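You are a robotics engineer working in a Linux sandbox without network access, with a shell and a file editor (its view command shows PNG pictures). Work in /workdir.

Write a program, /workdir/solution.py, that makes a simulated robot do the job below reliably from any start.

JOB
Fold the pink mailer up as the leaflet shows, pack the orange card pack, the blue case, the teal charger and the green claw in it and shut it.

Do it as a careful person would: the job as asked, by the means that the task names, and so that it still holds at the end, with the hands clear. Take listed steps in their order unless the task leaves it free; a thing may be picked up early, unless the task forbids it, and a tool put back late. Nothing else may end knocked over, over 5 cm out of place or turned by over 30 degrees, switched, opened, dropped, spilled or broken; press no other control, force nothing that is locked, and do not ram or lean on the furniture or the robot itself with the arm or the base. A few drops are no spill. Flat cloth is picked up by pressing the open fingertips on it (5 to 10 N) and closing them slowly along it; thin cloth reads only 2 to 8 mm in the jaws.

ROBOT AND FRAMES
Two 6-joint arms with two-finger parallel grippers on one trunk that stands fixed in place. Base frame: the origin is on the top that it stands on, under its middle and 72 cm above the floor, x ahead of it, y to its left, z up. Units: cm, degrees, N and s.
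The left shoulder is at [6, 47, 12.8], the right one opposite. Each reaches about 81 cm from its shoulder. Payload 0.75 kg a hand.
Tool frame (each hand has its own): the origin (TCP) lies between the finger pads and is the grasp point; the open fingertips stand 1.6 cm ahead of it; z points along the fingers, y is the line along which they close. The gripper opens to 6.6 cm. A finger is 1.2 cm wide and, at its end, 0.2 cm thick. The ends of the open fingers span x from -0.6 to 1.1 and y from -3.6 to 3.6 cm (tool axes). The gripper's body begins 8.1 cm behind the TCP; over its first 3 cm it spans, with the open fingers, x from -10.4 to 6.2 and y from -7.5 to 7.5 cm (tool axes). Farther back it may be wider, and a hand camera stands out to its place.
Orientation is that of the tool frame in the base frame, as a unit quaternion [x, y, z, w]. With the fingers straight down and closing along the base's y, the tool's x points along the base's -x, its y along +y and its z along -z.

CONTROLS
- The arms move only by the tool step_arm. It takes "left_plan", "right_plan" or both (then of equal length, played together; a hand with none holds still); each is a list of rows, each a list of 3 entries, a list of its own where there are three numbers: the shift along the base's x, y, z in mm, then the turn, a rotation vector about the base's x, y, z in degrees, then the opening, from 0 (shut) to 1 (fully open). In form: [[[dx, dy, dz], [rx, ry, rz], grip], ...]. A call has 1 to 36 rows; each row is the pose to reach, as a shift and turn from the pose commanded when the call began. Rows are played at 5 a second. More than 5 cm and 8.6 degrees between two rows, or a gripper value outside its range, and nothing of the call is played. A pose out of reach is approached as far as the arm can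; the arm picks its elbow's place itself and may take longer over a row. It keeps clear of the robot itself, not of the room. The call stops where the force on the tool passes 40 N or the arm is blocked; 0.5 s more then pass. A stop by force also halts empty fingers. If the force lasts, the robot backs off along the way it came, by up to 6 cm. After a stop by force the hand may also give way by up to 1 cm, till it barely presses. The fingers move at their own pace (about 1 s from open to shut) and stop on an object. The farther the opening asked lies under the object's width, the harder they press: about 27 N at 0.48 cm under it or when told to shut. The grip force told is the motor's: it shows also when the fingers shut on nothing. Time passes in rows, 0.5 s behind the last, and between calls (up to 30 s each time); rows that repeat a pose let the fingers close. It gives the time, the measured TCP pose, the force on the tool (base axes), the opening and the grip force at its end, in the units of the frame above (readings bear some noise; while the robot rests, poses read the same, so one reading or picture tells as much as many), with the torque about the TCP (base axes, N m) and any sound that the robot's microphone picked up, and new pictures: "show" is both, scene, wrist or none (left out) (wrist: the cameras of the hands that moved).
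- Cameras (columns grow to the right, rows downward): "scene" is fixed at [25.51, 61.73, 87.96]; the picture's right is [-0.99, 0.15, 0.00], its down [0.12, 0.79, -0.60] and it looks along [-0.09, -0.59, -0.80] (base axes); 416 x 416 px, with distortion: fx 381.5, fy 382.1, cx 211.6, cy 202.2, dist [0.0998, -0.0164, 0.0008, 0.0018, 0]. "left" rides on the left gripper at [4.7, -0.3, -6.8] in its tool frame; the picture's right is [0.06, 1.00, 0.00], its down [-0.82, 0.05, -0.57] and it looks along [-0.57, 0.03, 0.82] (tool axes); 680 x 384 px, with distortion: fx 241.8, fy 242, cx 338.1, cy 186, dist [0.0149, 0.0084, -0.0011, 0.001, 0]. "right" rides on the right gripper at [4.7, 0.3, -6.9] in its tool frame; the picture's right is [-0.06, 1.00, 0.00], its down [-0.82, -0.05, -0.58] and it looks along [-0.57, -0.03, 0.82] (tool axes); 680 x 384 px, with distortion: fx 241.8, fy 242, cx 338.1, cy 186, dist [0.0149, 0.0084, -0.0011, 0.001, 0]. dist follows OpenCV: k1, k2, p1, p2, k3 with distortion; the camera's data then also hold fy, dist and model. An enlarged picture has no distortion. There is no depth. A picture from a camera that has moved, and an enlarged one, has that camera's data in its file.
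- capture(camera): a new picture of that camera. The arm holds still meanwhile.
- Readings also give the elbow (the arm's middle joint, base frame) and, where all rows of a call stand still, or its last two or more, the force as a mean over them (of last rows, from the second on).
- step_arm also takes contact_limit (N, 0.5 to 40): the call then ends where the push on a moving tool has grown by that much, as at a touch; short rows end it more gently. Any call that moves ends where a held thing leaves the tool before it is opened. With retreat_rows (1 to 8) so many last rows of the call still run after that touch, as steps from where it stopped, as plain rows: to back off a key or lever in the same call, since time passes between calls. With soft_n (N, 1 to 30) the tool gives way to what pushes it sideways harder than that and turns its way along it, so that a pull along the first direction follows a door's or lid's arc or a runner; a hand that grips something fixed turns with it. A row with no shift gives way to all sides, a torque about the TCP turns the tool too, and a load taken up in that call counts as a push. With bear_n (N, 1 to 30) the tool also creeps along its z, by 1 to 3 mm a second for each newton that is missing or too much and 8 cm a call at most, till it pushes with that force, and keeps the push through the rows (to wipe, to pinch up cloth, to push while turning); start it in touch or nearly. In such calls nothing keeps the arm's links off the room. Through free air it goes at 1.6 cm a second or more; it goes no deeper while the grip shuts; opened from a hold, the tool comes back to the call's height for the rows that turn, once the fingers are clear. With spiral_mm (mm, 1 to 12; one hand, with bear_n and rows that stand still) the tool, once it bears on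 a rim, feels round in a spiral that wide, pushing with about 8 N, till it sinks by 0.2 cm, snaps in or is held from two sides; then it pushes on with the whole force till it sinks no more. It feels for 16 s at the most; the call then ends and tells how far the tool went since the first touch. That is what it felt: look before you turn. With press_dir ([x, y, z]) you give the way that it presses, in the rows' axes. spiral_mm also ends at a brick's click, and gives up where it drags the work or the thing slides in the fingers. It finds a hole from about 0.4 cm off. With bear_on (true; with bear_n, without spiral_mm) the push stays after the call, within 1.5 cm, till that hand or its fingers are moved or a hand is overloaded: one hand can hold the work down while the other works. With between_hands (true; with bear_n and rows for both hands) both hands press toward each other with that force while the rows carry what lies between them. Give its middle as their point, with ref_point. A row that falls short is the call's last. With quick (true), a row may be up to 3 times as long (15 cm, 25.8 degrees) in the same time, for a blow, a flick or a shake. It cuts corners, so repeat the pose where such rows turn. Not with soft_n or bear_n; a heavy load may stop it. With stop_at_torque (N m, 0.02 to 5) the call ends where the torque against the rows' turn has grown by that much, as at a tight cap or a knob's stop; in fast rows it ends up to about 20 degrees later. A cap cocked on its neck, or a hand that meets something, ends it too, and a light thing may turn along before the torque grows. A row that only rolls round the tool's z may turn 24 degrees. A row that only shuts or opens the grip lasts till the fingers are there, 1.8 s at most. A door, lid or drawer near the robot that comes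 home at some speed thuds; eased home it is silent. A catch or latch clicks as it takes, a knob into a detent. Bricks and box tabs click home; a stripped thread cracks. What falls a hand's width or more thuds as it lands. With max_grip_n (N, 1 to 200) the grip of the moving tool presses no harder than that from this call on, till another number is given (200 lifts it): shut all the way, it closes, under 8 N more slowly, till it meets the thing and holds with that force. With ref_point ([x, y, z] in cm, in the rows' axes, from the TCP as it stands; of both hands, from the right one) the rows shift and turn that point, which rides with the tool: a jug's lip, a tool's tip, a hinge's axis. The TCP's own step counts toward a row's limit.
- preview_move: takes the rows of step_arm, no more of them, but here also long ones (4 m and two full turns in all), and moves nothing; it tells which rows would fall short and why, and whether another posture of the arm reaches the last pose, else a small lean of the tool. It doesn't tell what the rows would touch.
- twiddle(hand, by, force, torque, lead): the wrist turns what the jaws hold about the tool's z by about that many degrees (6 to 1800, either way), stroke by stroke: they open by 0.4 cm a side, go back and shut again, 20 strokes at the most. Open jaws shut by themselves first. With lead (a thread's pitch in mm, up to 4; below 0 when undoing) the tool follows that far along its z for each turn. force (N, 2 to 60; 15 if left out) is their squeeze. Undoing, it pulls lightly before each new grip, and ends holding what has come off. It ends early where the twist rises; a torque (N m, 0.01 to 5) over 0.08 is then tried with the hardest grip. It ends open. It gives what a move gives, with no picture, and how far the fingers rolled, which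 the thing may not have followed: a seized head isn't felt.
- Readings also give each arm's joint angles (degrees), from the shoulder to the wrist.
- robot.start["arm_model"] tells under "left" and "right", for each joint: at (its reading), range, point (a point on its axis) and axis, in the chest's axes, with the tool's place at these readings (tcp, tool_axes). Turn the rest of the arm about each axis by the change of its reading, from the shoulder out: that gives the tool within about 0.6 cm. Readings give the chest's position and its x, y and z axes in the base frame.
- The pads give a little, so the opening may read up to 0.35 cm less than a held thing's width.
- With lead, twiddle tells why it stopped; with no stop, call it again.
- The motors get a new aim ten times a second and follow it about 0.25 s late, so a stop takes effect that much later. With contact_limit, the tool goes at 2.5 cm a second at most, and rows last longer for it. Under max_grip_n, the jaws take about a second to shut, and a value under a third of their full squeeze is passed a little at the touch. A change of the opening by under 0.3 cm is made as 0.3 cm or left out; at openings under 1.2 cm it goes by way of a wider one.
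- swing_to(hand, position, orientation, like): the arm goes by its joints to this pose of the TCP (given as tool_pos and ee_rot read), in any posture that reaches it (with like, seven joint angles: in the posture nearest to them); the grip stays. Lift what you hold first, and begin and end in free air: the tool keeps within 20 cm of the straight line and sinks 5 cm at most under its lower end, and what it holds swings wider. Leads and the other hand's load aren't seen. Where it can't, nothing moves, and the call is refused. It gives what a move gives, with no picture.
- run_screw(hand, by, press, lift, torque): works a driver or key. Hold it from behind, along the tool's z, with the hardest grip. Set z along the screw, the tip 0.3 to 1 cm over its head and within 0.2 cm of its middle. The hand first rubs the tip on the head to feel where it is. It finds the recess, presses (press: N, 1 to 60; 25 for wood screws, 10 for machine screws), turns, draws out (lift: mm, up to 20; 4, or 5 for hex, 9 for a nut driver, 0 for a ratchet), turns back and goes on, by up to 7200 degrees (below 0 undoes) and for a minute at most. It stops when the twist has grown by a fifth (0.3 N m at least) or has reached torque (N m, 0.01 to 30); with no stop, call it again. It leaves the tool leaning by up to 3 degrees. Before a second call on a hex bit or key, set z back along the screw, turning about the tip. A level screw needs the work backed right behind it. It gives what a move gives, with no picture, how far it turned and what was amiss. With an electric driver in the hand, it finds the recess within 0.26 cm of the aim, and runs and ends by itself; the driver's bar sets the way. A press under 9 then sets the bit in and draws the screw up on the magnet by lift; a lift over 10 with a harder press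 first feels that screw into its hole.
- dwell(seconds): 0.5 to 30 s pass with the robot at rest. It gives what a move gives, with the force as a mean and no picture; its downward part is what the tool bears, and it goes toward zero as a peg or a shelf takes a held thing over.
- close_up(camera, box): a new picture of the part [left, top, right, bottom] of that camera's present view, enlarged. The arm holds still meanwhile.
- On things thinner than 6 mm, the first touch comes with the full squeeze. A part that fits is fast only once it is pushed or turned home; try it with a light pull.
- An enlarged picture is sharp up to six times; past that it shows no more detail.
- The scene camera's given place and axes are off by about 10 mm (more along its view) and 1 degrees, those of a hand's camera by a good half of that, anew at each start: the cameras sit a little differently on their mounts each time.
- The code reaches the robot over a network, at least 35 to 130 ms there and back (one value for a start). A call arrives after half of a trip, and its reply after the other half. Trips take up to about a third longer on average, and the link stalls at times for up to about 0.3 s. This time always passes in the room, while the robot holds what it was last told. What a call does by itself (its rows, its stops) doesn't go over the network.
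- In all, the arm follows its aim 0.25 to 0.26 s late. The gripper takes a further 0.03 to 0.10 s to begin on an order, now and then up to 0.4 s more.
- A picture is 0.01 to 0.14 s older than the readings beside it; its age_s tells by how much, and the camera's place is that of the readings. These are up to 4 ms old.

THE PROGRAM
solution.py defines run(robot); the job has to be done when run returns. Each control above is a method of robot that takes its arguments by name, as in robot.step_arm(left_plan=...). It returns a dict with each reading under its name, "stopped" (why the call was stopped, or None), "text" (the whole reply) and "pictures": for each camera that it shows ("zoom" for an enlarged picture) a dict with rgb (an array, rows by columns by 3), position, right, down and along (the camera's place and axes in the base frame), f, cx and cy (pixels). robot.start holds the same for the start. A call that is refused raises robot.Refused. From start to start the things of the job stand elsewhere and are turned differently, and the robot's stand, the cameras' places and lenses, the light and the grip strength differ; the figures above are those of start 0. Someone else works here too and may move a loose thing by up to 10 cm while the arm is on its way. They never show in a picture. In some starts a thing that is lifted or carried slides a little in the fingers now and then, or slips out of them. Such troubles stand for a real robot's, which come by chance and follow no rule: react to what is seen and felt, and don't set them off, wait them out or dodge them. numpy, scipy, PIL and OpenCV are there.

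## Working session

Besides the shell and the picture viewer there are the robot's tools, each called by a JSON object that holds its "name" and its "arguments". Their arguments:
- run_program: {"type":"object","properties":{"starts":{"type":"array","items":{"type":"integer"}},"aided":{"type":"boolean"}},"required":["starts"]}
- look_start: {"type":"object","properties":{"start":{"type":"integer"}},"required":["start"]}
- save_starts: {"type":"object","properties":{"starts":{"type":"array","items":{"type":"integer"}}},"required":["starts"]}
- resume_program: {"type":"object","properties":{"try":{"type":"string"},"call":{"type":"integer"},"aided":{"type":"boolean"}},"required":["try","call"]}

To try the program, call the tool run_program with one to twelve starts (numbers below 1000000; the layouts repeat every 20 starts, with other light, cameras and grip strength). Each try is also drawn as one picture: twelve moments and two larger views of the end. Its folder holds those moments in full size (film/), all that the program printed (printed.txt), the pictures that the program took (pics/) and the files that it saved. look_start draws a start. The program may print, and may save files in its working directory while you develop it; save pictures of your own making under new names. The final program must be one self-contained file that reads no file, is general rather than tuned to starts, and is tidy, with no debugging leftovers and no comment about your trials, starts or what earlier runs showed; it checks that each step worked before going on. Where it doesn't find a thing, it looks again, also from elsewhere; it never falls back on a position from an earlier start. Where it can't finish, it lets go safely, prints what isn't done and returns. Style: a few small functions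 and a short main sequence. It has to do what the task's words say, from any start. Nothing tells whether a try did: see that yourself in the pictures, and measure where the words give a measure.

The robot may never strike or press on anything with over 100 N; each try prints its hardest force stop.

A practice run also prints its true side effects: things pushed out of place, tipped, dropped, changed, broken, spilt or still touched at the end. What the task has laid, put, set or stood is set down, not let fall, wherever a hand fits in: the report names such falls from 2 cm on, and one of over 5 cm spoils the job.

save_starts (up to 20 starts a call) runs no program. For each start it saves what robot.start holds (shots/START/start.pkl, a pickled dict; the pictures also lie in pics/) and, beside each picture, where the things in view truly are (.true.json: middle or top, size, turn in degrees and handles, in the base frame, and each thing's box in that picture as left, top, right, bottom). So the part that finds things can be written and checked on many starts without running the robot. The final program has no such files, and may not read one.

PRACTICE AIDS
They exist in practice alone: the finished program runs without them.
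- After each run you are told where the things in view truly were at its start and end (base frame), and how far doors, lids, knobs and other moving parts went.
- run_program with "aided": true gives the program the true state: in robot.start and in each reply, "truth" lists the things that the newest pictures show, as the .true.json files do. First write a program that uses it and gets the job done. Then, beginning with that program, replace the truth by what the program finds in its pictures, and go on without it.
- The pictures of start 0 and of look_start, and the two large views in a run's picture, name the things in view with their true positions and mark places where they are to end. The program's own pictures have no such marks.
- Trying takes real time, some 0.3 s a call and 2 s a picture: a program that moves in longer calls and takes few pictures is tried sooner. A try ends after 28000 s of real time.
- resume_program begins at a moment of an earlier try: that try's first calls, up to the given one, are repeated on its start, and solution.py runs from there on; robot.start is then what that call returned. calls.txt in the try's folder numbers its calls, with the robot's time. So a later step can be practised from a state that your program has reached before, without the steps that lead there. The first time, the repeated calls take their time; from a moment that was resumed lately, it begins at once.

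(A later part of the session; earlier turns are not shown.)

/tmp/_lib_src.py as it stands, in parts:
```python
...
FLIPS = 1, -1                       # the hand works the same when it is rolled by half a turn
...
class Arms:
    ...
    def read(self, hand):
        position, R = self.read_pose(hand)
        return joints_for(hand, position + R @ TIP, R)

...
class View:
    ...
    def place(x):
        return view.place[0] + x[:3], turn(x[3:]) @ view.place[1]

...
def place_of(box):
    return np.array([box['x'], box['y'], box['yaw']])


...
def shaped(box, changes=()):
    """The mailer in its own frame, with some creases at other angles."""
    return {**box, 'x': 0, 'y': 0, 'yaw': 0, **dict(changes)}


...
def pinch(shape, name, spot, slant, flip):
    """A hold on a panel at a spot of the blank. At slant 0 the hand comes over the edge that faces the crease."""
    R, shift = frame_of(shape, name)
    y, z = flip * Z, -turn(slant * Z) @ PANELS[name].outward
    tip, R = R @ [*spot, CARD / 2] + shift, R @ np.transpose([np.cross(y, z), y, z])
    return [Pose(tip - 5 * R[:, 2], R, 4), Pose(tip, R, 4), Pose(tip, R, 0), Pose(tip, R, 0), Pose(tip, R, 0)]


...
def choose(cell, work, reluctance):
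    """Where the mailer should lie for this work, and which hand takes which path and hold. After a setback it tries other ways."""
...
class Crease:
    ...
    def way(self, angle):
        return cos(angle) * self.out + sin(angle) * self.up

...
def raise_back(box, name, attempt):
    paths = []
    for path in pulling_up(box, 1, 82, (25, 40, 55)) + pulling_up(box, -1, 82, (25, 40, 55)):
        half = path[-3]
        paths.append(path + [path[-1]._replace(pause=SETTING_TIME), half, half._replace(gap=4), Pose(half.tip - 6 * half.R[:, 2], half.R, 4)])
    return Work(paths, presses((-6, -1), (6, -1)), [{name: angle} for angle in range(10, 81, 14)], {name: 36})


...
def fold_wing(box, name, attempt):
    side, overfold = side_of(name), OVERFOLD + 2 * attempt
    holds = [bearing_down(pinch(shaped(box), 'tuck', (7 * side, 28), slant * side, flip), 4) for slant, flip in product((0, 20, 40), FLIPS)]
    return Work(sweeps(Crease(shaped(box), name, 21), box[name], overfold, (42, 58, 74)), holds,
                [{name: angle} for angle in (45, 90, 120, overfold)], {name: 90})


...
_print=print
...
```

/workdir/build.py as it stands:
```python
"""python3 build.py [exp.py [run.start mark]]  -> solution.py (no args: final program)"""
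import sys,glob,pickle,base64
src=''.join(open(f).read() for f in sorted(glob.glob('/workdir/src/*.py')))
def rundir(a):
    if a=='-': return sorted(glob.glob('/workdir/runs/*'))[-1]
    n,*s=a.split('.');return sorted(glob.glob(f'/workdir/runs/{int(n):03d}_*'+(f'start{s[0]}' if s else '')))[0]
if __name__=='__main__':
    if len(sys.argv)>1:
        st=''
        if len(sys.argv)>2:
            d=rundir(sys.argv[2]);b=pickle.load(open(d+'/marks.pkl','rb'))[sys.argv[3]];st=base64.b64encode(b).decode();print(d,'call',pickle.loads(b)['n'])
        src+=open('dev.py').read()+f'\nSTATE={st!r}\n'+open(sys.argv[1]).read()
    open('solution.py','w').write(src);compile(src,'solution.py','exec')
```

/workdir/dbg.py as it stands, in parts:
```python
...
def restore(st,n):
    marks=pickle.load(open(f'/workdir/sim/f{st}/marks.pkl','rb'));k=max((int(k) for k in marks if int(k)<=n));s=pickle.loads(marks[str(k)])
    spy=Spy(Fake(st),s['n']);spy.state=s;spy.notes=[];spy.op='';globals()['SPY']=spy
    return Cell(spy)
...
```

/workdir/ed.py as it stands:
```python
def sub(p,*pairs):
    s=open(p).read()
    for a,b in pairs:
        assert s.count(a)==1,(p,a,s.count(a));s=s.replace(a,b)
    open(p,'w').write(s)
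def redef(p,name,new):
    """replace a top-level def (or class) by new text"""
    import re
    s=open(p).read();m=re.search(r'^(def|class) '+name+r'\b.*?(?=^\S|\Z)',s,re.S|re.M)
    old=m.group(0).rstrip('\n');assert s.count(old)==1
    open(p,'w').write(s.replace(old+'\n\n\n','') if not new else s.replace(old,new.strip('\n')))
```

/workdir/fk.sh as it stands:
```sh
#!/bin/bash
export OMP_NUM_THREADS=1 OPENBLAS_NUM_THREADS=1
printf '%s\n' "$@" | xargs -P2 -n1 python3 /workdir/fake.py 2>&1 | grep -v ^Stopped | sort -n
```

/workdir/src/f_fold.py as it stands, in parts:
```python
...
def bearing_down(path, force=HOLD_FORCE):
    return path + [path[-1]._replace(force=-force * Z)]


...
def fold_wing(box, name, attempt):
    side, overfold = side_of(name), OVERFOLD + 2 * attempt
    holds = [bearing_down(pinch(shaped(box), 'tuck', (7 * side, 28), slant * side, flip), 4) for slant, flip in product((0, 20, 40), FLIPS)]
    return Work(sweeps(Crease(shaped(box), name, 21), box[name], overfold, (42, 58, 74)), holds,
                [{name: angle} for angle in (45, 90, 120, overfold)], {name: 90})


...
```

View /workdir/v/a.png

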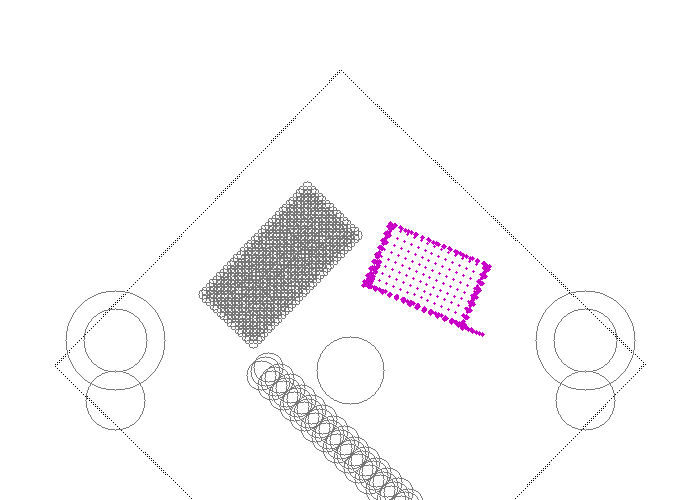

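```bash
cd /workdir; cat >> dbg.py <<'E'
def explain(cell,work):
    global arms_room
    old=arms_room;seen=[]
    def spy(cell,place,worker,*a):
        r=list(old(cell,place,worker,*a));seen.append((min(r),worker[0],place.round(),np.round(r,1)));return r
    arms_room=spy
    try: p=choose(cell,work,.4);_print('plan',p.cost,p.way[-1])
    except Failed as f: _print(f)
    arms_room=old;_print(len(seen))
    for s in sorted(seen,key=lambda s:-s[0])[:6]: _print(*s[1:])
E
python3 - <<'E'
exec(open('/workdir/dbg.py').read())
n=[int(l.split()[0]) for l in open(f'/workdir/sim/f19/notes.txt') if 'wing-: no place' in l][0]
cell=restore(19,n);explain(cell,fold_wing(cell.box,'wing-',0))
n=[int(l.split()[0]) for l in open(f'/workdir/sim/f19/notes.txt') if 'back: no place' in l][0]
cell=restore(19,n);explain(cell,raise_back(cell.box,'back',0))
E
```

```text
no place on the table suits this step
288
l [ 17. -15. -43.] [20.3 -6.3 -5.8 11.6 32.4  9.3 10.5 13.6  2.1]
l [ 27. -13. -33.] [20.9 -6.5  1.8 11.4 36.6 17.  17.9 13.2  2.1]
l [ 19. -15. -43.] [20.3 -6.6 -4.  11.8 32.8 11.2 12.2 13.5  2.1]
l [ 19. -11. -43.] [17.  -6.6 -3.7 12.1 36.2 10.4 10.9 13.3  2.1]
l [ 15. -11. -43.] [17.1 -6.6 -6.1 11.8 35.4  6.5  7.2 13.3  2.1]
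l [ 21.  -7. -33.] [16.  -6.6 -3.1 11.6 39.6 10.8 11.2 12.8  2.1]
no place on the table suits this step
20
r [ 11. -19. 100.] [ 2.7 16.7 19.5  2.5 41.6  0.7  6.6  8.8  2.6]
r [ 11. -19. 100.] [ 2.5 16.7 19.5  2.9 41.6  0.7  6.6  8.8  2.6]
r [ 25. -11. 180.] [17.1 11.3 13.   0.2 40.   3.4  9.6 12.8  3.4]
r [ 25. -11. 180.] [17.4  8.2 12.3  0.1 40.   3.4  9.6 12.8  3.2]
r [ 27. -11. 180.] [18.8 12.3 13.8  0.1 40.6  5.   8.4 12.7  3.4]
r [ 27. -11. 180.] [19.   9.3 13.1  0.  40.6  5.   8.4 12.7  3.2]
```

```bash
cd /workdir; python3 no.py 41.28 | tail -8
```

```text
464 ORANGE CARD PACK: P0.00l0, L483 i-=90(97) {o -4.0 0.4 1.3 90 t0}
483 BLUE CASE: S(28,4,278)l L496 P0.00l3, L514 {o -6.1 0.5 1.3 86 t0|b 6.6 1.2 1.3 94 t0}
514 TEAL CHARGER: P0.00l2, L534 {o -6.1 0.5 1.3 86 t0|b 6.8 1.2 1.3 94 t0|t -1.6 0.0 1.4 177 t0}
534 GREEN CLAW: P0.00l2, L553 {o -6.1 0.5 1.3 86 t0|b 6.8 1.2 1.3 94 t0|t -1.6 0.0 1.4 177 t0|g 2.2 1.0 2.1 87 t23}
553 WING+: S(18,-12,419)r L564(18,-12,417) P0.46l4,3 L585 w+=96(91)
585 WING-: S(26,8,476)r L595 P0.39r5,2 L617 w-=91
617 TUCK: S(26,2,475)l L627 P0.21l2,3 L650 tu=63
650 LID: S(26,2,474)l L662 S(26,2,474)l L674 S(26,2,474)l L686 S(26,2,474)l L698 S(26,2,474)l L710 S(26,2,474)l L722 S(26,2,474)l L734 S(26,2,474)l L746 <746 the mailer does not slide to where it is nee> L757 P0.28l4,1 L780 li=90 tu=113?
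```

```bash
cd /workdir; python3 - <<'E'
from ed import *
sub('src/f_fold.py',("""    holds = [bearing_down(pinch(shaped(box), 'tuck', (7 * side, 28), slant * side, flip), 4) for slant, flip in product((0, 20, 40), FLIPS)]
""","""    holds = [bearing_down(pinch(shaped(box), 'tuck', (x * side, 28), slant * side, flip), 4)
             for x, slant in [(7, 0), (7, 20), (7, 40)] + [(3, 0), (3, -25)] * (attempt > 0) for flip in FLIPS]
"""))
E
python3 - <<'E'
exec(open('/workdir/dbg.py').read())
n=[int(l.split()[0]) for l in open(f'/workdir/sim/f19/notes.txt') if 'wing-: no place' in l][0]
cell=restore(19,n);cell.setbacks=[place_of(cell.box)];explain(cell,fold_wing(cell.box,'wing-',1))
E
```

```text
plan 1.2071008646764623 [ 16.84 -21.3  266.76]
28
l [ 17. -21. -93.] [35.8  2.7  9.7 15.9 26.  18.1 20.5 13.2  2.2]
l [ 19. -21. -83.] [35.1  1.   9.2 15.4 28.  19.2 21.3 13.5  2.2]
l [ 17. -21. -83.] [34.7 -1.   7.4 15.4 27.  17.8 19.8 12.7  2.2]
l [ 19. -19. -73.] [31.8 -2.7  5.4 14.9 29.8 17.5 19.4 14.5  2. ]
l [ 21. -17. -63.] [29.1 -3.9  4.1 14.4 32.1 17.3 19.3 14.5  2. ]
l [ 17. -17. -73.] [29.5 -4.2  3.6 15.  30.5 14.7 16.6 14.4  2. ]
```

```bash
cd /workdir; python3 build.py e0.py; ./fk.sh 0 2; (./fk.sh 3 4 5 6 7 8 9 10 11 12 13 14 15 16 17 18 > /tmp/fk_all.txt 2>&1 &)
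```

```text
0 (19 -2 53) fr:[25 -6 53]~-0.7r0.1 fr:r0.2 be+:l0.1 be+:[25 -10 33]l0.0 be-:[23 -12 33]r0.1 be-:<no place on the table >[25 -12 -47]l0.0 ba:[25 -8 -47]l0.0 fe+:r0.4 fe-:[25 -6 -127]l0.0 laso: i-:[21 -6 -127]l0.0l0.1l0.4[21 -18 -127]l0.0 laso: i+:[27 -8 -77]r0.0[13 -10 63]l0.2 ocpr: bcl: mra:r0.0 tce: mra:r0.0 gcr: w+:[19 -12 63]l0.4 w-:[27 8 113]r1.1 tu:[28 2 124]l0.2 li:l0.0 | 474 calls 1379 s, cpu 83
2 (19 -8 117) fr:[21 -10 147]~-2.1l0.1 fr:l0.2 be-:r0.1 be-:[21 -8 147]r0.0 be+:[23 0 197]r0.1 be+:r0.0 ba:[21 -4 227]r0.0 fe-:[21 -8 237]l0.0 fe+:[25 -16 107]l0.0 laso: i-:[15 -18 227]l0.0[21 -12 227]l0.1l0.4[21 0 227]l0.1[23 0 267]l0.2l0.8 laso: i+:[19 -2 297]r0.0[15 -6 417]l0.2 ocpr: bcl: mra:r0.0 tce: mra:r0.0 gcr: w+:[21 -8 417]l0.3 w-:[21 4 487]r0.8 tu:[23 -18 357]r0.5 li:r0.3 | 528 calls 1566 s, cpu 81
```

{"name": "run_program", "arguments": {"starts": [40,41,42,43,44,46,47,49,51,52,53,59], "aided": true}}

```text
start 40: the program ran to its end; ended at 1111 s after 484 calls; force stops 3, the hardest at 48 N; side effects: none; picture: runs/043_start40/film.png
truly, at the start (base frame, cm): pink mailer middle [19.2, -2.0, 0.2], turned 53.0 degrees; pink mailer inside top [18.9, -1.8, 0.3], turned 53.0 degrees; blue case middle [16.2, 32.9, 1.6], turned 84.0 degrees; teal charger middle [30.9, 32.7, 1.7], turned 170.0 degrees; green claw middle [23.5, 32.0, 2.4], turned 98.0 degrees; pink mailer right front ear middle [35.1, 2.8, 0.2], turned to -0.0 degrees (shut 90.0, open 0.0); pink mailer front wall middle [27.0, -8.0, 0.2], turned to 0.0 degrees (shut 90.0, open 0.0); pink mailer right outer wall middle [27.8, 9.1, 0.2], turned to 0.0 degrees (shut 90.0, open 0.0); pink mailer right wall top middle [29.9, 11.8, 0.2], turned to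 0.0 degrees (shut 90.0, open 0.0); pink mailer right inner wall middle [32.0, 14.6, 0.2], turned to 0.0 degrees (shut 90.0, open 0.0); pink mailer right back ear middle [19.8, 14.5, 0.2], turned to 0.0 degrees (shut 90.0, open 0.0); pink mailer back wall middle [11.4, 3.9, 0.2], turned to -0.0 degrees (shut 90.0, open 0.0); small work board middle [19.0, 32.5, 0.3], turned 90.0 degrees; pink mailer left front ear middle [18.7, -18.6, 0.2], turned to -0.0 degrees (shut 90.0, open 0.0); pink mailer left outer wall middle [10.7, -13.2, 0.2], turned to 0.0 degrees (shut 90.0, open 0.0); pink mailer left wall top middle [8.6, -15.9, 0.2], turned to 0.0 degrees (shut 90.0, open 0.0)
truly, at the end (base frame, cm): pink mailer middle [23.3, -6.6, 0.2], turned -97.0 degrees; orange card pack middle [8.4, 33.4, 1.6], turned 103.0 degrees; pink mailer inside top [23.7, -6.7, 0.3], turned -97.0 degrees; blue case middle [16.9, 35.1, 1.6], turned 92.0 degrees; teal charger middle [31.4, 36.9, 1.7], turned 178.0 degrees; green claw middle [24.3, 35.2, 2.4], turned 106.0 degrees; small work board middle [19.8, 35.1, 0.3], turned 98.0 degrees; pink mailer right inner wall middle [21.3, -22.1, 6.8], turned to 28.9 degrees (shut 90.0, open 0.0); pink mailer right lid wing middle [39.6, -20.8, 6.4], turned to 0.2 degrees (shut 90.0, open 0.0); pink mailer right wall top middle [21.2, -22.9, 3.5], turned to 49.8 degrees (shut 90.0, open 0.0); pink mailer right back ear middle [29.7, -18.0, 4.2], turned to 89.0 degrees (shut 90.0, open 0.0); pink mailer right outer wall middle [21.6, -20.1, 1.7], turned to 28.3 degrees (shut 90.0, open 0.0); pink mailer right front ear middle [17.6, -16.5, 3.7], turned to 89.9 degrees (shut 90.0, open 0.0); pink mailer left inner wall middle [25.9, 14.1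, 0.8], turned to 12.7 degrees (shut 90.0, open 0.0); pink mailer tuck flap middle [49.1, -9.9, 10.7], turned to 0.0 degrees (shut 90.0, open 0.0); pink mailer lid middle [41.0, -8.8, 6.3], turned to -1.6 degrees (shut 90.0, open 0.0)
truly, parts that move: pink mailer right front ear turns from 90 (shut) to 0 (open) degrees: -0 at the start, -36.9 to 153.7 on the way, 89.9 at the end; pink mailer front wall turns from 90 (shut) to 0 (open) degrees: 0 at the start, 0 to 149.2 on the way, 77.7 at the end; pink mailer right outer wall turns from 90 (shut) to 0 (open) degrees: 0 at the start, 0 to 55.6 on the way, 28.3 at the end; pink mailer right wall top turns from 90 (shut) to 0 (open) degrees: 0 at the start, 0 to 97.7 on the way, 49.8 at the end; pink mailer right inner wall turns from 90 (shut) to 0 (open) degrees: 0 at the start, 0 to 41.1 on the way, 28.9 at the end; pink mailer right back ear turns from 90 (shut) to 0 (open) degrees: 0 at the start, 0 to 151.4 on the way, 89 at the end; pink mailer back wall turns from 90 (shut) to 0 (open) degrees: -0 at the start, -0.1 to 90.9 on the way, 29.6 at the end; pink mailer left front ear turns from 90 (shut) to 0 (open) degrees: -0 at the start, -36.9 to 149 on the way, 87.5 at the end
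Stopped: the mailer cannot be made out. Not done: fold the mailer, pack the orange card pack, pack the blue case, pack the teal charger, pack the green claw, shut the mailer.

start 41: the program ran to its end; ended at 1939 s after 848 calls; force stops 3, the hardest at 40 N; side effects: none; picture: runs/043_start41/film.png
truly, at the start (base frame, cm): pink mailer middle [21.5, -15.3, 0.2], turned 46.0 degrees; orange card pack middle [35.4, 17.7, 1.6], turned 49.0 degrees; pink mailer inside top [21.2, -15.0, 0.3], turned 46.0 degrees; blue case middle [41.7, 11.8, 1.6], turned 39.0 degrees; teal charger middle [52.0, 1.3, 1.7], turned 125.0 degrees; green claw middle [46.3, 6.0, 2.4], turned 53.0 degrees; pink mailer right front ear middle [37.8, -12.4, 0.2], turned to -0.0 degrees (shut 90.0, open 0.0); small work board middle [43.5, 9.5, 0.3], turned 45.0 degrees; pink mailer front wall middle [28.5, -22.1, 0.2], turned to 0.0 degrees (shut 90.0, open 0.0); pink mailer right outer wall middle [31.2, -5.2, 0.2], turned to 0.0 degrees (shut 90.0, open 0.0); pink mailer right inner wall middle [36.1, -0.3, 0.2], turned to 0.0 degrees (shut 90.0, open 0.0); pink mailer right wall top middle [33.7, -2.7, 0.2], turned to 0.0 degrees (shut 90.0, open 0.0); pink mailer right back ear middle [23.9, 1.1, 0.2], turned to 0.0 degrees (shut 90.0, open 0.0); pink mailer left front ear middle [19.0, -31.7, 0.2], turned to -0.0 degrees (shut 90.0, open 0.0); pink mailer right lid wing middle [15.8, 7.1, 0.2], turned to 0.0 degrees (shut 90.0, open 0.0); pink mailer back wall middle [14.4, -8.4, 0.2], turned to -0.0 degrees (shut 90.0, open 0.0)
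truly, at the end (base frame, cm): pink mailer middle [19.1, -13.0, 0.2], turned 61.0 degrees; orange card pack middle [15.4, -18.0, 1.3], turned -35.0 degrees; pink mailer inside top [18.8, -12.8, 0.3], turned 61.0 degrees; blue case middle [21.4, -6.6, 1.3], turned -23.0 degrees; teal charger middle [16.8, -13.6, 1.4], turned 54.0 degrees; green claw middle [19.7, -10.9, 2.1], turned 153.0 degrees; pink mailer left wall top middle [14.1, -22.2, 6.4], turned to 92.9 degrees (shut 90.0, open 0.0); pink mailer left outer wall middle [13.9, -22.5, 3.3], turned to 89.6 degrees (shut 90.0, open 0.0); pink mailer left inner wall middle [14.3, -21.9, 3.3], turned to 86.5 degrees (shut 90.0, open 0.0); pink mailer front wall middle [24.9, -16.1, 3.3], turned to 91.0 degrees (shut 90.0, open 0.0); pink mailer left lid wing middle [7.2, -20.2, 13.1], turned to 0.2 degrees (shut 90.0, open 0.0); pink mailer tuck flap middle [11.4, -8.7, 21.8], turned to -31.1 degrees (shut 90.0, open 0.0); pink mailer lid middle [13.0, -9.6, 12.9], turned to -1.5 degrees (shut 90.0, open 0.0)
truly, parts that move: pink mailer right front ear turns from 90 (shut) to 0 (open) degrees: -0 at the start, -34 to 153.9 on the way, 89.6 at the end; pink mailer front wall turns from 90 (shut) to 0 (open) degrees: 0 at the start, 0 to 148.4 on the way, 91 at the end; pink mailer right outer wall turns from 90 (shut) to 0 (open) degrees: 0 at the start, 0 to 90 on the way, 89.6 at the end; pink mailer right inner wall turns from 90 (shut) to 0 (open) degrees: 0 at the start, -0.1 to 109.3 on the way, 93.7 at the end; pink mailer right wall top turns from 90 (shut) to 0 (open) degrees: 0 at the start, -0.4 to 88.2 on the way, 85.6 at the end; pink mailer right back ear turns from 90 (shut) to 0 (open) degrees: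 0 at the start, 0 to 149.8 on the way, 89.6 at the end; pink mailer left front ear turns from 90 (shut) to 0 (open) degrees: -0 at the start, -34 to 151.2 on the way, 89.6 at the end; pink mailer right lid wing turns from 90 (shut) to 0 (open) degrees: 0 at the start, 0 to 1.4 on the way, 0.4 at the end
Stopped: folding the wing+ did not work. Not done: shut the mailer.

start 42: the program ran to its end; ended at 1385 s after 871 calls; force stops 0; side effects: none; picture: runs/043_start42/film.png
truly, at the start (base frame, cm): pink mailer middle [18.8, -7.7, 0.2], turned 117.0 degrees; orange card pack middle [2.5, 27.5, 1.6], turned 94.0 degrees; pink mailer inside top [18.4, -7.9, 0.3], turned 117.0 degrees; blue case middle [11.1, 27.9, 1.6], turned 84.0 degrees; teal charger middle [25.9, 27.7, 1.7], turned 170.0 degrees; green claw middle [18.5, 27.0, 2.4], turned 98.0 degrees; pink mailer left inner wall middle [28.2, -26.4, 0.2], turned to 0.0 degrees (shut 90.0, open 0.0); small work board middle [14.0, 27.5, 0.3], turned 90.0 degrees; pink mailer left wall top middle [26.7, -23.3, 0.2], turned to 0.0 degrees (shut 90.0, open 0.0); pink mailer left outer wall middle [25.1, -20.2, 0.2], turned to 0.0 degrees (shut 90.0, open 0.0); pink mailer left front ear middle [33.5, -15.4, 0.2], turned to -0.0 degrees (shut 90.0, open 0.0); pink mailer left back ear middle [16.2, -24.1, 0.2], turned to 0.0 degrees (shut 90.0, open 0.0); pink mailer right front ear middle [21.3, 8.7, 0.2], turned to -0.0 degrees (shut 90.0, open 0.0); pink mailer right inner wall middle [9.3, 10.9, 0.2], turned to 0.0 degrees (shut 90.0, open 0.0); pink mailer left lid wing middle [6.7, -27.4, 0.2], turned to 0.0 degrees (shut 90.0, open 0.0); pink mailer right wall top middle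 [10.9, 7.9, 0.2], turned to 0.0 degrees (shut 90.0, open 0.0)
truly, at the end (base frame, cm): pink mailer middle [20.8, -9.9, 0.2], turned -66.0 degrees; orange card pack middle [2.5, 27.5, 1.6], turned 94.0 degrees; blue case middle [11.1, 27.9, 1.6], turned 84.0 degrees; teal charger middle [25.9, 27.7, 1.7], turned 170.0 degrees; green claw middle [18.5, 27.0, 2.4], turned 98.0 degrees; pink mailer right inner wall middle [29.3, -29.0, 0.2], turned to 0.1 degrees (shut 90.0, open 0.0); pink mailer right lid wing middle [31.8, -18.2, 13.1], turned to 0.4 degrees (shut 90.0, open 0.0); pink mailer right wall top middle [27.9, -25.9, 0.2], turned to -0.2 degrees (shut 90.0, open 0.0); pink mailer right outer wall middle [26.5, -22.7, 0.2], turned to 0.4 degrees (shut 90.0, open 0.0); pink mailer right back ear middle [28.4, -18.0, 3.2], turned to 90.2 degrees (shut 90.0, open 0.0); pink mailer tuck flap middle [26.9, -7.2, 22.2], turned to 0.2 degrees (shut 90.0, open 0.0); pink mailer lid middle [26.9, -7.2, 13.0], turned to -0.2 degrees (shut 90.0, open 0.0)
truly, parts that move: pink mailer left inner wall turns from 90 (shut) to 0 (open) degrees: 0 at the start, 0 to 111 on the way, 96.9 at the end; pink mailer left wall top turns from 90 (shut) to 0 (open) degrees: 0 at the start, -0.8 to 82.5 on the way, 82.4 at the end; pink mailer left outer wall turns from 90 (shut) to 0 (open) degrees: 0 at the start, 0 to 90 on the way, 89.6 at the end; pink mailer left front ear turns from 90 (shut) to 0 (open) degrees: -0 at the start, -30.6 to 148.4 on the way, 89.6 at the end; pink mailer left back ear turns from 90 (shut) to 0 (open) degrees: 0 at the start, 0 to 151.1 on the way, 89.6 at the end; pink mailer right front ear turns from 90 (shut) to 0 (open) degrees: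 -0 at the start, -30.6 to 154.9 on the way, 91.2 at the end; pink mailer right inner wall turns from 90 (shut) to 0 (open) degrees: 0 at the start, 0 to 0.2 on the way, 0.1 at the end; pink mailer left lid wing turns from 90 (shut) to 0 (open) degrees: 0 at the start, 0 to 0.6 on the way, 0.4 at the end
Stopped: locking a side did not work. Not done: fold the mailer, pack the orange card pack, pack the blue case, pack the teal charger, pack the green claw, shut the mailer.

start 43: the program ran to its end; ended at 1710 s after 788 calls; force stops 2, the hardest at 40 N; side effects: none; picture: runs/043_start43/film.png
truly, at the start (base frame, cm): pink mailer middle [18.5, -7.8, 0.2], turned 113.0 degrees; orange card pack middle [2.5, 27.5, 1.6], turned 94.0 degrees; pink mailer inside top [18.2, -7.9, 0.3], turned 113.0 degrees; blue case middle [11.1, 27.9, 1.6], turned 84.0 degrees; teal charger middle [25.9, 27.7, 1.7], turned 170.0 degrees; green claw middle [18.5, 27.0, 2.4], turned 98.0 degrees; pink mailer left inner wall middle [26.7, -27.0, 0.2], turned to 0.0 degrees (shut 90.0, open 0.0); small work board middle [14.0, 27.5, 0.3], turned 90.0 degrees; pink mailer left wall top middle [25.4, -23.8, 0.2], turned to 0.0 degrees (shut 90.0, open 0.0); pink mailer left outer wall middle [24.0, -20.6, 0.2], turned to 0.0 degrees (shut 90.0, open 0.0); pink mailer left front ear middle [32.7, -16.4, 0.2], turned to -0.0 degrees (shut 90.0, open 0.0); pink mailer right front ear middle [22.2, 8.4, 0.2], turned to -0.0 degrees (shut 90.0, open 0.0); pink mailer left back ear middle [14.9, -24.0, 0.2], turned to 0.0 degrees (shut 90.0, open 0.0); pink mailer right inner wall middle [10.4, 11.5, 0.2], turned to 0.0 degrees (shut 90.0, open 0.0);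 pink mailer right wall top middle [11.7, 8.3, 0.2], turned to 0.0 degrees (shut 90.0, open 0.0); pink mailer right outer wall middle [13.1, 5.1, 0.2], turned to 0.0 degrees (shut 90.0, open 0.0)
truly, at the end (base frame, cm): pink mailer middle [21.3, -4.5, 0.2], turned -103.0 degrees; orange card pack middle [23.3, 1.3, 1.3], turned -16.0 degrees; pink mailer inside top [21.7, -4.6, 0.3], turned -103.0 degrees; blue case middle [20.9, -11.6, 1.3], turned -10.0 degrees; teal charger middle [22.0, -2.8, 1.4], turned 74.0 degrees; green claw middle [21.5, -6.6, 2.1], turned -12.0 degrees; small work board middle [14.0, 27.5, 0.3], turned 90.0 degrees; pink mailer tuck flap middle [27.8, -6.0, 22.2], turned to 1.2 degrees (shut 90.0, open 0.0); pink mailer right lid wing middle [23.4, -14.8, 13.1], turned to 93.3 degrees (shut 90.0, open 0.0); pink mailer right wall top middle [19.0, -14.8, 6.5], turned to 85.1 degrees (shut 90.0, open 0.0); pink mailer lid middle [27.8, -6.0, 13.0], turned to 0.0 degrees (shut 90.0, open 0.0); pink mailer left lid wing middle [27.7, 4.0, 13.1], turned to 88.7 degrees (shut 90.0, open 0.0)
truly, parts that move: pink mailer left inner wall turns from 90 (shut) to 0 (open) degrees: 0 at the start, -0.1 to 112.2 on the way, 97.2 at the end; pink mailer left wall top turns from 90 (shut) to 0 (open) degrees: 0 at the start, -0.1 to 88 on the way, 82.1 at the end; pink mailer left outer wall turns from 90 (shut) to 0 (open) degrees: 0 at the start, 0 to 90.1 on the way, 89.6 at the end; pink mailer left front ear turns from 90 (shut) to 0 (open) degrees: -0 at the start, -28.6 to 151.9 on the way, 89.6 at the end; pink mailer right front ear turns from 90 (shut) to 0 (open) degrees: -0 at the start, -28.6 to 152.4 on the way, 89.6 at the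 end; pink mailer left back ear turns from 90 (shut) to 0 (open) degrees: 0 at the start, 0 to 153.3 on the way, 89.6 at the end; pink mailer right inner wall turns from 90 (shut) to 0 (open) degrees: 0 at the start, 0 to 108 on the way, 94.2 at the end; pink mailer right wall top turns from 90 (shut) to 0 (open) degrees: 0 at the start, 0 to 91.3 on the way, 85.1 at the end
Stopped: folding the tuck did not work. Not done: shut the mailer.

start 44: the program ran to its end; ended at 73 s after 48 calls; force stops 0; side effects: none; picture: runs/043_start44/film.png
truly, at the start (base frame, cm): pink mailer middle [17.2, -26.0, 0.2], turned 48.0 degrees; orange card pack middle [31.8, 14.1, 1.6], turned 49.0 degrees; pink mailer inside top [16.9, -25.8, 0.3], turned 48.0 degrees; blue case middle [38.2, 8.3, 1.6], turned 39.0 degrees; teal charger middle [48.5, -2.2, 1.7], turned 125.0 degrees; green claw middle [42.8, 2.5, 2.4], turned 53.0 degrees; small work board middle [40.0, 6.0, 0.3], turned 45.0 degrees; pink mailer right inner wall middle [31.3, -10.5, 0.2], turned to 0.0 degrees (shut 90.0, open 0.0); pink mailer right front ear middle [33.5, -22.5, 0.2], turned to -0.0 degrees (shut 90.0, open 0.0); pink mailer right wall top middle [29.0, -13.1, 0.2], turned to 0.0 degrees (shut 90.0, open 0.0); pink mailer front wall middle [24.5, -32.6, 0.2], turned to 0.0 degrees (shut 90.0, open 0.0); pink mailer right outer wall middle [26.6, -15.6, 0.2], turned to 0.0 degrees (shut 90.0, open 0.0); pink mailer right back ear middle [19.1, -9.5, 0.2], turned to 0.0 degrees (shut 90.0, open 0.0); pink mailer right lid wing middle [10.8, -3.9, 0.2], turned to 0.0 degrees (shut 90.0, open 0.0); pink mailer back wall middle [10.0, -19.4, 0.2], turned to -0.0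 degrees (shut 90.0, open 0.0); pink mailer left front ear middle [15.4, -42.5, 0.2], turned to -0.0 degrees (shut 90.0, open 0.0)
truly, at the end (base frame, cm): pink mailer middle [17.2, -26.0, 0.2], turned 48.0 degrees; orange card pack middle [31.8, 14.1, 1.6], turned 49.0 degrees; pink mailer inside top [16.9, -25.8, 0.3], turned 48.0 degrees; blue case middle [38.2, 8.3, 1.6], turned 39.0 degrees; teal charger middle [48.5, -2.2, 1.7], turned 125.0 degrees; green claw middle [42.8, 2.5, 2.4], turned 53.0 degrees; pink mailer front wall middle [24.5, -32.6, 0.2], turned to 0.0 degrees (shut 90.0, open 0.0); pink mailer left front ear middle [15.4, -42.5, 0.2], turned to -0.0 degrees (shut 90.0, open 0.0); pink mailer right front ear middle [33.5, -22.5, 0.2], turned to -0.0 degrees (shut 90.0, open 0.0); pink mailer left outer wall middle [7.8, -36.4, 0.2], turned to 0.0 degrees (shut 90.0, open 0.0); pink mailer left wall top middle [5.5, -39.0, 0.2], turned to 0.0 degrees (shut 90.0, open 0.0); pink mailer left inner wall middle [3.2, -41.5, 0.2], turned to 0.0 degrees (shut 90.0, open 0.0); pink mailer right outer wall middle [26.6, -15.6, 0.2], turned to 0.0 degrees (shut 90.0, open 0.0); pink mailer right wall top middle [29.0, -13.1, 0.2], turned to 0.0 degrees (shut 90.0, open 0.0); pink mailer back wall middle [10.0, -19.4, 0.2], turned to -0.0 degrees (shut 90.0, open 0.0); pink mailer left back ear middle [1.0, -29.5, 0.2], turned to 0.0 degrees (shut 90.0, open 0.0)
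truly, parts that move: pink mailer right inner wall turns from 90 (shut) to 0 (open) degrees: 0 at the start, 0 to 0 on the way, 0 at the end; pink mailer right front ear turns from 90 (shut) to 0 (open) degrees: -0 at the start, -0 to -0 on the way, -0 at the end; pink mailer right wall top turns from 90 (shut) to 0 (open) degrees: 0 at the start, 0 to 0 on the way, 0 at the end; pink mailer front wall turns from 90 (shut) to 0 (open) degrees: 0 at the start, 0 to 0 on the way, 0 at the end; pink mailer right outer wall turns from 90 (shut) to 0 (open) degrees: 0 at the start, 0 to 0 on the way, 0 at the end; pink mailer right back ear turns from 90 (shut) to 0 (open) degrees: 0 at the start, 0 to 0 on the way, 0 at the end; pink mailer right lid wing turns from 90 (shut) to 0 (open) degrees: 0 at the start, 0 to 0 on the way, 0 at the end; pink mailer back wall turns from 90 (shut) to 0 (open) degrees: -0 at the start, -0 to -0 on the way, -0 at the end
Stopped: a pose is out of reach. Not done: fold the mailer, pack the orange card pack, pack the blue case, pack the teal charger, pack the green claw, shut the mailer.

start 46: the program ran to its end; ended at 2337 s after 974 calls; force stops 0; side effects: none; picture: runs/043_start46/film.png
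truly, at the start (base frame, cm): pink mailer middle [20.0, -19.4, 0.2], turned 7.0 degrees; orange card pack middle [35.4, 17.7, 1.6], turned 49.0 degrees; pink mailer inside top [20.0, -19.0, 0.3], turned 7.0 degrees; blue case middle [41.7, 11.8, 1.6], turned 39.0 degrees; teal charger middle [52.0, 1.3, 1.7], turned 125.0 degrees; green claw middle [46.3, 6.0, 2.4], turned 53.0 degrees; small work board middle [43.5, 9.5, 0.3], turned 45.0 degrees; pink mailer right lid wing middle [29.6, 1.6, 0.2], turned to 0.0 degrees (shut 90.0, open 0.0); pink mailer tuck flap middle [16.5, 9.2, 0.2], turned to -0.0 degrees (shut 90.0, open 0.0); pink mailer right outer wall middle [33.9, -17.7, 0.2], turned to 0.0 degrees (shut 90.0, open 0.0); pink mailer right wall top middle [37.4, -17.2, 0.2], turned to 0.0 degrees (shut 90.0, open 0.0); pink mailer right back ear middle [32.2, -8.1, 0.2], turned to 0.0 degrees (shut 90.0, open 0.0); pink mailer right inner wall middle [40.8, -16.8, 0.2], turned to 0.0 degrees (shut 90.0, open 0.0); pink mailer lid middle [17.7, -0.1, 0.2], turned to 0.0 degrees (shut 90.0, open 0.0); pink mailer right front ear middle [34.6, -27.3, 0.2], turned to -0.0 degrees (shut 90.0, open 0.0); pink mailer back wall middle [18.8, -9.6, 0.2], turned to -0.0 degrees (shut 90.0, open 0.0)
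truly, at the end (base frame, cm): pink mailer middle [22.1, -18.1, 0.2], turned 26.0 degrees; pink mailer front wall middle [25.1, -24.1, 3.3], turned to 89.2 degrees (shut 90.0, open 0.0); pink mailer tuck flap middle [24.9, -23.8, 3.2], turned to 88.8 degrees (shut 90.0, open 0.0); pink mailer lid middle [22.1, -18.1, 6.2], turned to 90.8 degrees (shut 90.0, open 0.0); pink mailer left wall top middle [12.7, -22.7, 6.4], turned to 93.1 degrees (shut 90.0, open 0.0); pink mailer left lid wing middle [13.5, -22.4, 3.9], turned to 90.7 degrees (shut 90.0, open 0.0); pink mailer left inner wall middle [13.0, -22.5, 3.3], turned to 86.3 degrees (shut 90.0, open 0.0); pink mailer left outer wall middle [12.4, -22.8, 3.3], turned to 89.6 degrees (shut 90.0, open 0.0); pink mailer right wall top middle [31.6, -13.5, 6.5], turned to 88.0 degrees (shut 90.0, open 0.0); pink mailer right lid wing middle [30.8, -13.9, 3.9], turned to 92.4 degrees (shut 90.0, open 0.0); pink mailer right inner wall middle [31.3, -13.6, 3.4], turned to 91.4 degrees (shut 90.0, open 0.0); pink mailer right outer wall middle [31.9, -13.3, 3.3], turned to 89.6 degrees (shut 90.0, open 0.0); pink mailer back wall middle [19.3, -12.2, 3.3], turned to 91.2 degrees (shut 90.0, open 0.0)
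truly, parts that move: pink mailer right lid wing turns from 90 (shut) to 0 (open) degrees: 0 at the start, 0 to 157.1 on the way, 92.4 at the end; pink mailer tuck flap turns from 90 (shut) to 0 (open) degrees: -0 at the start, -1 to 112.2 on the way, 88.8 at the end; pink mailer right outer wall turns from 90 (shut) to 0 (open) degrees: 0 at the start, 0 to 90 on the way, 89.6 at the end; pink mailer right wall top turns from 90 (shut) to 0 (open) degrees: 0 at the start, -0.2 to 89.9 on the way, 88 at the end; pink mailer right back ear turns from 90 (shut) to 0 (open) degrees: 0 at the start, 0 to 151 on the way, 89.6 at the end; pink mailer right inner wall turns from 90 (shut) to 0 (open) degrees: 0 at the start, 0 to 110 on the way, 91.4 at the end; pink mailer lid turns from 90 (shut) to 0 (open) degrees: 0 at the start, -0.5 to 90.8 on the way, 90.8 at the end; pink mailer right front ear turns from 90 (shut) to 0 (open) degrees: -0 at the start, -28.9 to 156 on the way, 89.6 at the end

start 47: the program ran to its end; ended at 1065 s after 449 calls; force stops 5, the hardest at 40 N; side effects: none; picture: runs/043_start47/film.png
truly, at the start (base frame, cm): pink mailer middle [23.7, -21.4, 0.2], turned 74.0 degrees; orange card pack middle [35.1, 16.3, 1.6], turned 52.0 degrees; pink mailer inside top [23.3, -21.3, 0.3], turned 74.0 degrees; blue case middle [41.8, 10.8, 1.6], turned 42.0 degrees; teal charger middle [52.6, 0.8, 1.7], turned 128.0 degrees; green claw middle [46.6, 5.2, 2.4], turned 56.0 degrees; small work board middle [43.6, 8.6, 0.3], turned 48.0 degrees; pink mailer right inner wall middle [29.6, -1.3, 0.2], turned to 0.0 degrees (shut 90.0, open 0.0); pink mailer right wall top middle [28.6, -4.6, 0.2], turned to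 0.0 degrees (shut 90.0, open 0.0); pink mailer right outer wall middle [27.7, -7.9, 0.2], turned to 0.0 degrees (shut 90.0, open 0.0); pink mailer right front ear middle [36.8, -11.2, 0.2], turned to -0.0 degrees (shut 90.0, open 0.0); pink mailer front wall middle [33.1, -24.1, 0.2], turned to 0.0 degrees (shut 90.0, open 0.0); pink mailer right back ear middle [18.2, -5.7, 0.2], turned to 0.0 degrees (shut 90.0, open 0.0); pink mailer back wall middle [14.3, -18.6, 0.2], turned to -0.0 degrees (shut 90.0, open 0.0); pink mailer left front ear middle [29.2, -37.0, 0.2], turned to -0.0 degrees (shut 90.0, open 0.0); pink mailer left outer wall middle [19.8, -34.8, 0.2], turned to 0.0 degrees (shut 90.0, open 0.0)
truly, at the end (base frame, cm): pink mailer middle [26.0, -12.4, 3.6], turned 110.0 degrees; orange card pack middle [35.1, 16.3, 1.6], turned 52.0 degrees; pink mailer inside top [25.6, -12.5, 3.5], turned 110.0 degrees; blue case middle [41.8, 10.8, 1.6], turned 42.0 degrees; teal charger middle [52.6, 0.8, 1.7], turned 128.0 degrees; green claw middle [46.6, 5.2, 2.4], turned 56.0 degrees; pink mailer left inner wall middle [33.2, -32.1, 3.7], turned to -0.1 degrees (shut 90.0, open 0.0); pink mailer left wall top middle [32.0, -28.8, 3.7], turned to -0.1 degrees (shut 90.0, open 0.0); pink mailer left front ear middle [31.4, -21.7, 8.8], turned to 88.7 degrees (shut 90.0, open 0.0); pink mailer left outer wall middle [30.8, -25.6, 3.6], turned to 0.3 degrees (shut 90.0, open 0.0); pink mailer left back ear middle [21.5, -25.3, 3.2], turned to 89.3 degrees (shut 90.0, open 0.0); pink mailer left lid wing middle [12.6, -30.1, 0.3], turned to 0.4 degrees (shut 90.0, open 0.0); pink mailer front wall middle [30.3, -10.8, 9.9], turned to 80.2 degrees (shut 90.0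, open 0.0); pink mailer back wall middle [17.7, -15.4, 0.2], turned to 31.7 degrees (shut 90.0, open 0.0); pink mailer lid middle [8.7, -18.7, 0.2], turned to -0.9 degrees (shut 90.0, open 0.0)
truly, parts that move: pink mailer right inner wall turns from 90 (shut) to 0 (open) degrees: 0 at the start, -0.1 to 26.1 on the way, 8.6 at the end; pink mailer right wall top turns from 90 (shut) to 0 (open) degrees: 0 at the start, -0.1 to 11.4 on the way, 0.2 at the end; pink mailer right outer wall turns from 90 (shut) to 0 (open) degrees: 0 at the start, -0.1 to 45.7 on the way, 16.4 at the end; pink mailer right front ear turns from 90 (shut) to 0 (open) degrees: -0 at the start, -33.8 to 154.2 on the way, 90.7 at the end; pink mailer front wall turns from 90 (shut) to 0 (open) degrees: 0 at the start, 0 to 148.4 on the way, 80.2 at the end; pink mailer right back ear turns from 90 (shut) to 0 (open) degrees: 0 at the start, 0 to 149.8 on the way, 88.1 at the end; pink mailer back wall turns from 90 (shut) to 0 (open) degrees: -0 at the start, -0.1 to 73.7 on the way, 31.7 at the end; pink mailer left front ear turns from 90 (shut) to 0 (open) degrees: -0 at the start, -33.8 to 151.3 on the way, 88.7 at the end
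Stopped: the mailer cannot be made out. Not done: fold the mailer, pack the orange card pack, pack the blue case, pack the teal charger, pack the green claw, shut the mailer.

start 49: the program ran to its end; ended at 95 s after 58 calls; force stops 0; side effects: none; picture: runs/043_start49/film.png
truly, at the start (base frame, cm): pink mailer middle [14.2, -24.0, 0.2], turned 58.0 degrees; orange card pack middle [31.8, 14.1, 1.6], turned 49.0 degrees; pink mailer inside top [13.9, -23.8, 0.3], turned 58.0 degrees; blue case middle [38.2, 8.3, 1.6], turned 39.0 degrees; teal charger middle [48.5, -2.2, 1.7], turned 125.0 degrees; green claw middle [42.8, 2.5, 2.4], turned 53.0 degrees; small work board middle [40.0, 6.0, 0.3], turned 45.0 degrees; pink mailer right inner wall middle [25.3, -6.2, 0.2], turned to 0.0 degrees (shut 90.0, open 0.0); pink mailer right wall top middle [23.5, -9.1, 0.2], turned to 0.0 degrees (shut 90.0, open 0.0); pink mailer right front ear middle [29.6, -17.6, 0.2], turned to -0.0 degrees (shut 90.0, open 0.0); pink mailer front wall middle [22.5, -29.1, 0.2], turned to 0.0 degrees (shut 90.0, open 0.0); pink mailer right outer wall middle [21.6, -12.1, 0.2], turned to 0.0 degrees (shut 90.0, open 0.0); pink mailer right back ear middle [13.2, -7.4, 0.2], turned to 0.0 degrees (shut 90.0, open 0.0); pink mailer back wall middle [5.9, -18.8, 0.2], turned to -0.0 degrees (shut 90.0, open 0.0); pink mailer left front ear middle [15.3, -40.5, 0.2], turned to -0.0 degrees (shut 90.0, open 0.0); pink mailer right lid wing middle [4.0, -3.4, 0.2], turned to 0.0 degrees (shut 90.0, open 0.0)
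truly, at the end (base frame, cm): pink mailer middle [14.2, -24.0, 0.2], turned 58.0 degrees; orange card pack middle [31.8, 14.1, 1.6], turned 49.0 degrees; pink mailer inside top [13.9, -23.8, 0.3], turned 58.0 degrees; blue case middle [38.2, 8.3, 1.6], turned 39.0 degrees; teal charger middle [48.5, -2.2, 1.7], turned 125.0 degrees; green claw middle [42.8, 2.5, 2.4], turned 53.0 degrees; pink mailer left front ear middle [15.3, -40.5, 0.2], turned to -0.0 degrees (shut 90.0, open 0.0); pink mailer front wall middle [22.5, -29.1, 0.2], turned to 0.0 degrees (shut 90.0, open 0.0); pink mailer left outer wall middle [6.8, -35.9, 0.2], turned to 0.0 degrees (shut 90.0, open 0.0); pink mailer left wall top middle [5.0, -38.8, 0.2], turned to 0.0 degrees (shut 90.0, open 0.0); pink mailer right front ear middle [29.6, -17.6, 0.2], turned to -0.0 degrees (shut 90.0, open 0.0); pink mailer left inner wall middle [3.2, -41.7, 0.2], turned to 0.0 degrees (shut 90.0, open 0.0); pink mailer right outer wall middle [21.6, -12.1, 0.2], turned to 0.0 degrees (shut 90.0, open 0.0); pink mailer left back ear middle [-1.1, -30.3, 0.2], turned to 0.0 degrees (shut 90.0, open 0.0)
truly, parts that move: pink mailer right inner wall turns from 90 (shut) to 0 (open) degrees: 0 at the start, 0 to 0 on the way, 0 at the end; pink mailer right wall top turns from 90 (shut) to 0 (open) degrees: 0 at the start, 0 to 0 on the way, 0 at the end; pink mailer right front ear turns from 90 (shut) to 0 (open) degrees: -0 at the start, -0 to -0 on the way, -0 at the end; pink mailer front wall turns from 90 (shut) to 0 (open) degrees: 0 at the start, 0 to 0 on the way, 0 at the end; pink mailer right outer wall turns from 90 (shut) to 0 (open) degrees: 0 at the start, 0 to 0 on the way, 0 at the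 end; pink mailer right back ear turns from 90 (shut) to 0 (open) degrees: 0 at the start, 0 to 0 on the way, 0 at the end; pink mailer back wall turns from 90 (shut) to 0 (open) degrees: -0 at the start, -0 to -0 on the way, -0 at the end; pink mailer left front ear turns from 90 (shut) to 0 (open) degrees: -0 at the start, -0 to -0 on the way, -0 at the end
Stopped: a pose is out of reach. Not done: fold the mailer, pack the orange card pack, pack the blue case, pack the teal charger, pack the green claw, shut the mailer.

start 51: the program ran to its end; ended at 917 s after 404 calls; force stops 0; side effects: odds mailer left inner is still touched; picture: runs/043_start51/film.png
truly, at the start (base frame, cm): pink mailer middle [22.4, -18.0, 0.2], turned 71.0 degrees; orange card pack middle [36.2, 16.5, 1.6], turned 49.0 degrees; pink mailer inside top [22.0, -17.8, 0.3], turned 71.0 degrees; blue case middle [42.6, 10.7, 1.6], turned 39.0 degrees; teal charger middle [52.9, 0.2, 1.7], turned 125.0 degrees; green claw middle [47.2, 4.9, 2.4], turned 53.0 degrees; pink mailer right inner wall middle [29.4, 1.8, 0.2], turned to 0.0 degrees (shut 90.0, open 0.0); small work board middle [44.4, 8.4, 0.3], turned 45.0 degrees; pink mailer right wall top middle [28.2, -1.5, 0.2], turned to 0.0 degrees (shut 90.0, open 0.0); pink mailer right outer wall middle [27.1, -4.8, 0.2], turned to 0.0 degrees (shut 90.0, open 0.0); pink mailer right front ear middle [36.0, -8.5, 0.2], turned to -0.0 degrees (shut 90.0, open 0.0); pink mailer front wall middle [31.6, -21.2, 0.2], turned to 0.0 degrees (shut 90.0, open 0.0); pink mailer right back ear middle [17.8, -2.0, 0.2], turned to 0.0 degrees (shut 90.0, open 0.0); pink mailer left front ear middle [27.1, -33.9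, 0.2], turned to -0.0 degrees (shut 90.0, open 0.0); pink mailer back wall middle [13.2, -14.7, 0.2], turned to -0.0 degrees (shut 90.0, open 0.0); pink mailer left outer wall middle [17.8, -31.2, 0.2], turned to 0.0 degrees (shut 90.0, open 0.0)
truly, at the end (base frame, cm): pink mailer middle [22.6, -25.0, 3.0], turned 73.0 degrees; orange card pack middle [36.3, 16.4, 1.6], turned 50.0 degrees; pink mailer inside top [22.2, -24.9, 2.9], turned 73.0 degrees; blue case middle [42.8, 10.7, 1.6], turned 40.0 degrees; teal charger middle [53.4, 0.5, 1.7], turned 126.0 degrees; green claw middle [47.5, 5.0, 2.4], turned 54.0 degrees; pink mailer left front ear middle [21.5, -35.6, 7.5], turned to 90.7 degrees (shut 90.0, open 0.0); pink mailer front wall middle [27.2, -26.4, 8.7], turned to 86.6 degrees (shut 90.0, open 0.0); pink mailer left wall top middle [17.4, -41.7, 3.0], turned to -1.1 degrees (shut 90.0, open 0.0); pink mailer left inner wall middle [16.4, -45.0, 2.9], turned to -0.8 degrees (shut 90.0, open 0.0); pink mailer left outer wall middle [18.4, -38.4, 3.0], turned to -0.2 degrees (shut 90.0, open 0.0); pink mailer left back ear middle [11.0, -32.3, 3.4], turned to 90.6 degrees (shut 90.0, open 0.0); pink mailer right front ear middle [27.7, -15.7, 7.5], turned to 91.8 degrees (shut 90.0, open 0.0); pink mailer back wall middle [13.8, -22.3, 0.4], turned to 29.0 degrees (shut 90.0, open 0.0); pink mailer right outer wall middle [26.3, -11.7, 3.8], turned to 17.9 degrees (shut 90.0, open 0.0); pink mailer left lid wing middle [0.9, -30.8, 1.0], turned to 0.3 degrees (shut 90.0, open 0.0)
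truly, parts that move: pink mailer right inner wall turns from 90 (shut) to 0 (open) degrees: 0 at the start, 0 to 4.2 on the way, 4.1 at the end; pink mailer right wall top turns from 90 (shut) to 0 (open) degrees: 0 at the start, -0.2 to 0.3 on the way, 0.3 at the end; pink mailer right outer wall turns from 90 (shut) to 0 (open) degrees: 0 at the start, 0 to 17.9 on the way, 17.9 at the end; pink mailer right front ear turns from 90 (shut) to 0 (open) degrees: -0 at the start, -33.4 to 155.4 on the way, 91.8 at the end; pink mailer front wall turns from 90 (shut) to 0 (open) degrees: 0 at the start, 0 to 148.3 on the way, 86.6 at the end; pink mailer right back ear turns from 90 (shut) to 0 (open) degrees: 0 at the start, 0 to 150.8 on the way, 88.7 at the end; pink mailer left front ear turns from 90 (shut) to 0 (open) degrees: -0 at the start, -33.4 to 153.8 on the way, 90.7 at the end; pink mailer back wall turns from 90 (shut) to 0 (open) degrees: -0 at the start, -0.1 to 69.7 on the way, 29 at the end
Stopped: the mailer cannot be made out. Not done: fold the mailer, pack the orange card pack, pack the blue case, pack the teal charger, pack the green claw, shut the mailer.

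start 52: the program ran to its end; ended at 1608 s after 678 calls; force stops 0; side effects: none; picture: runs/043_start52/film.png
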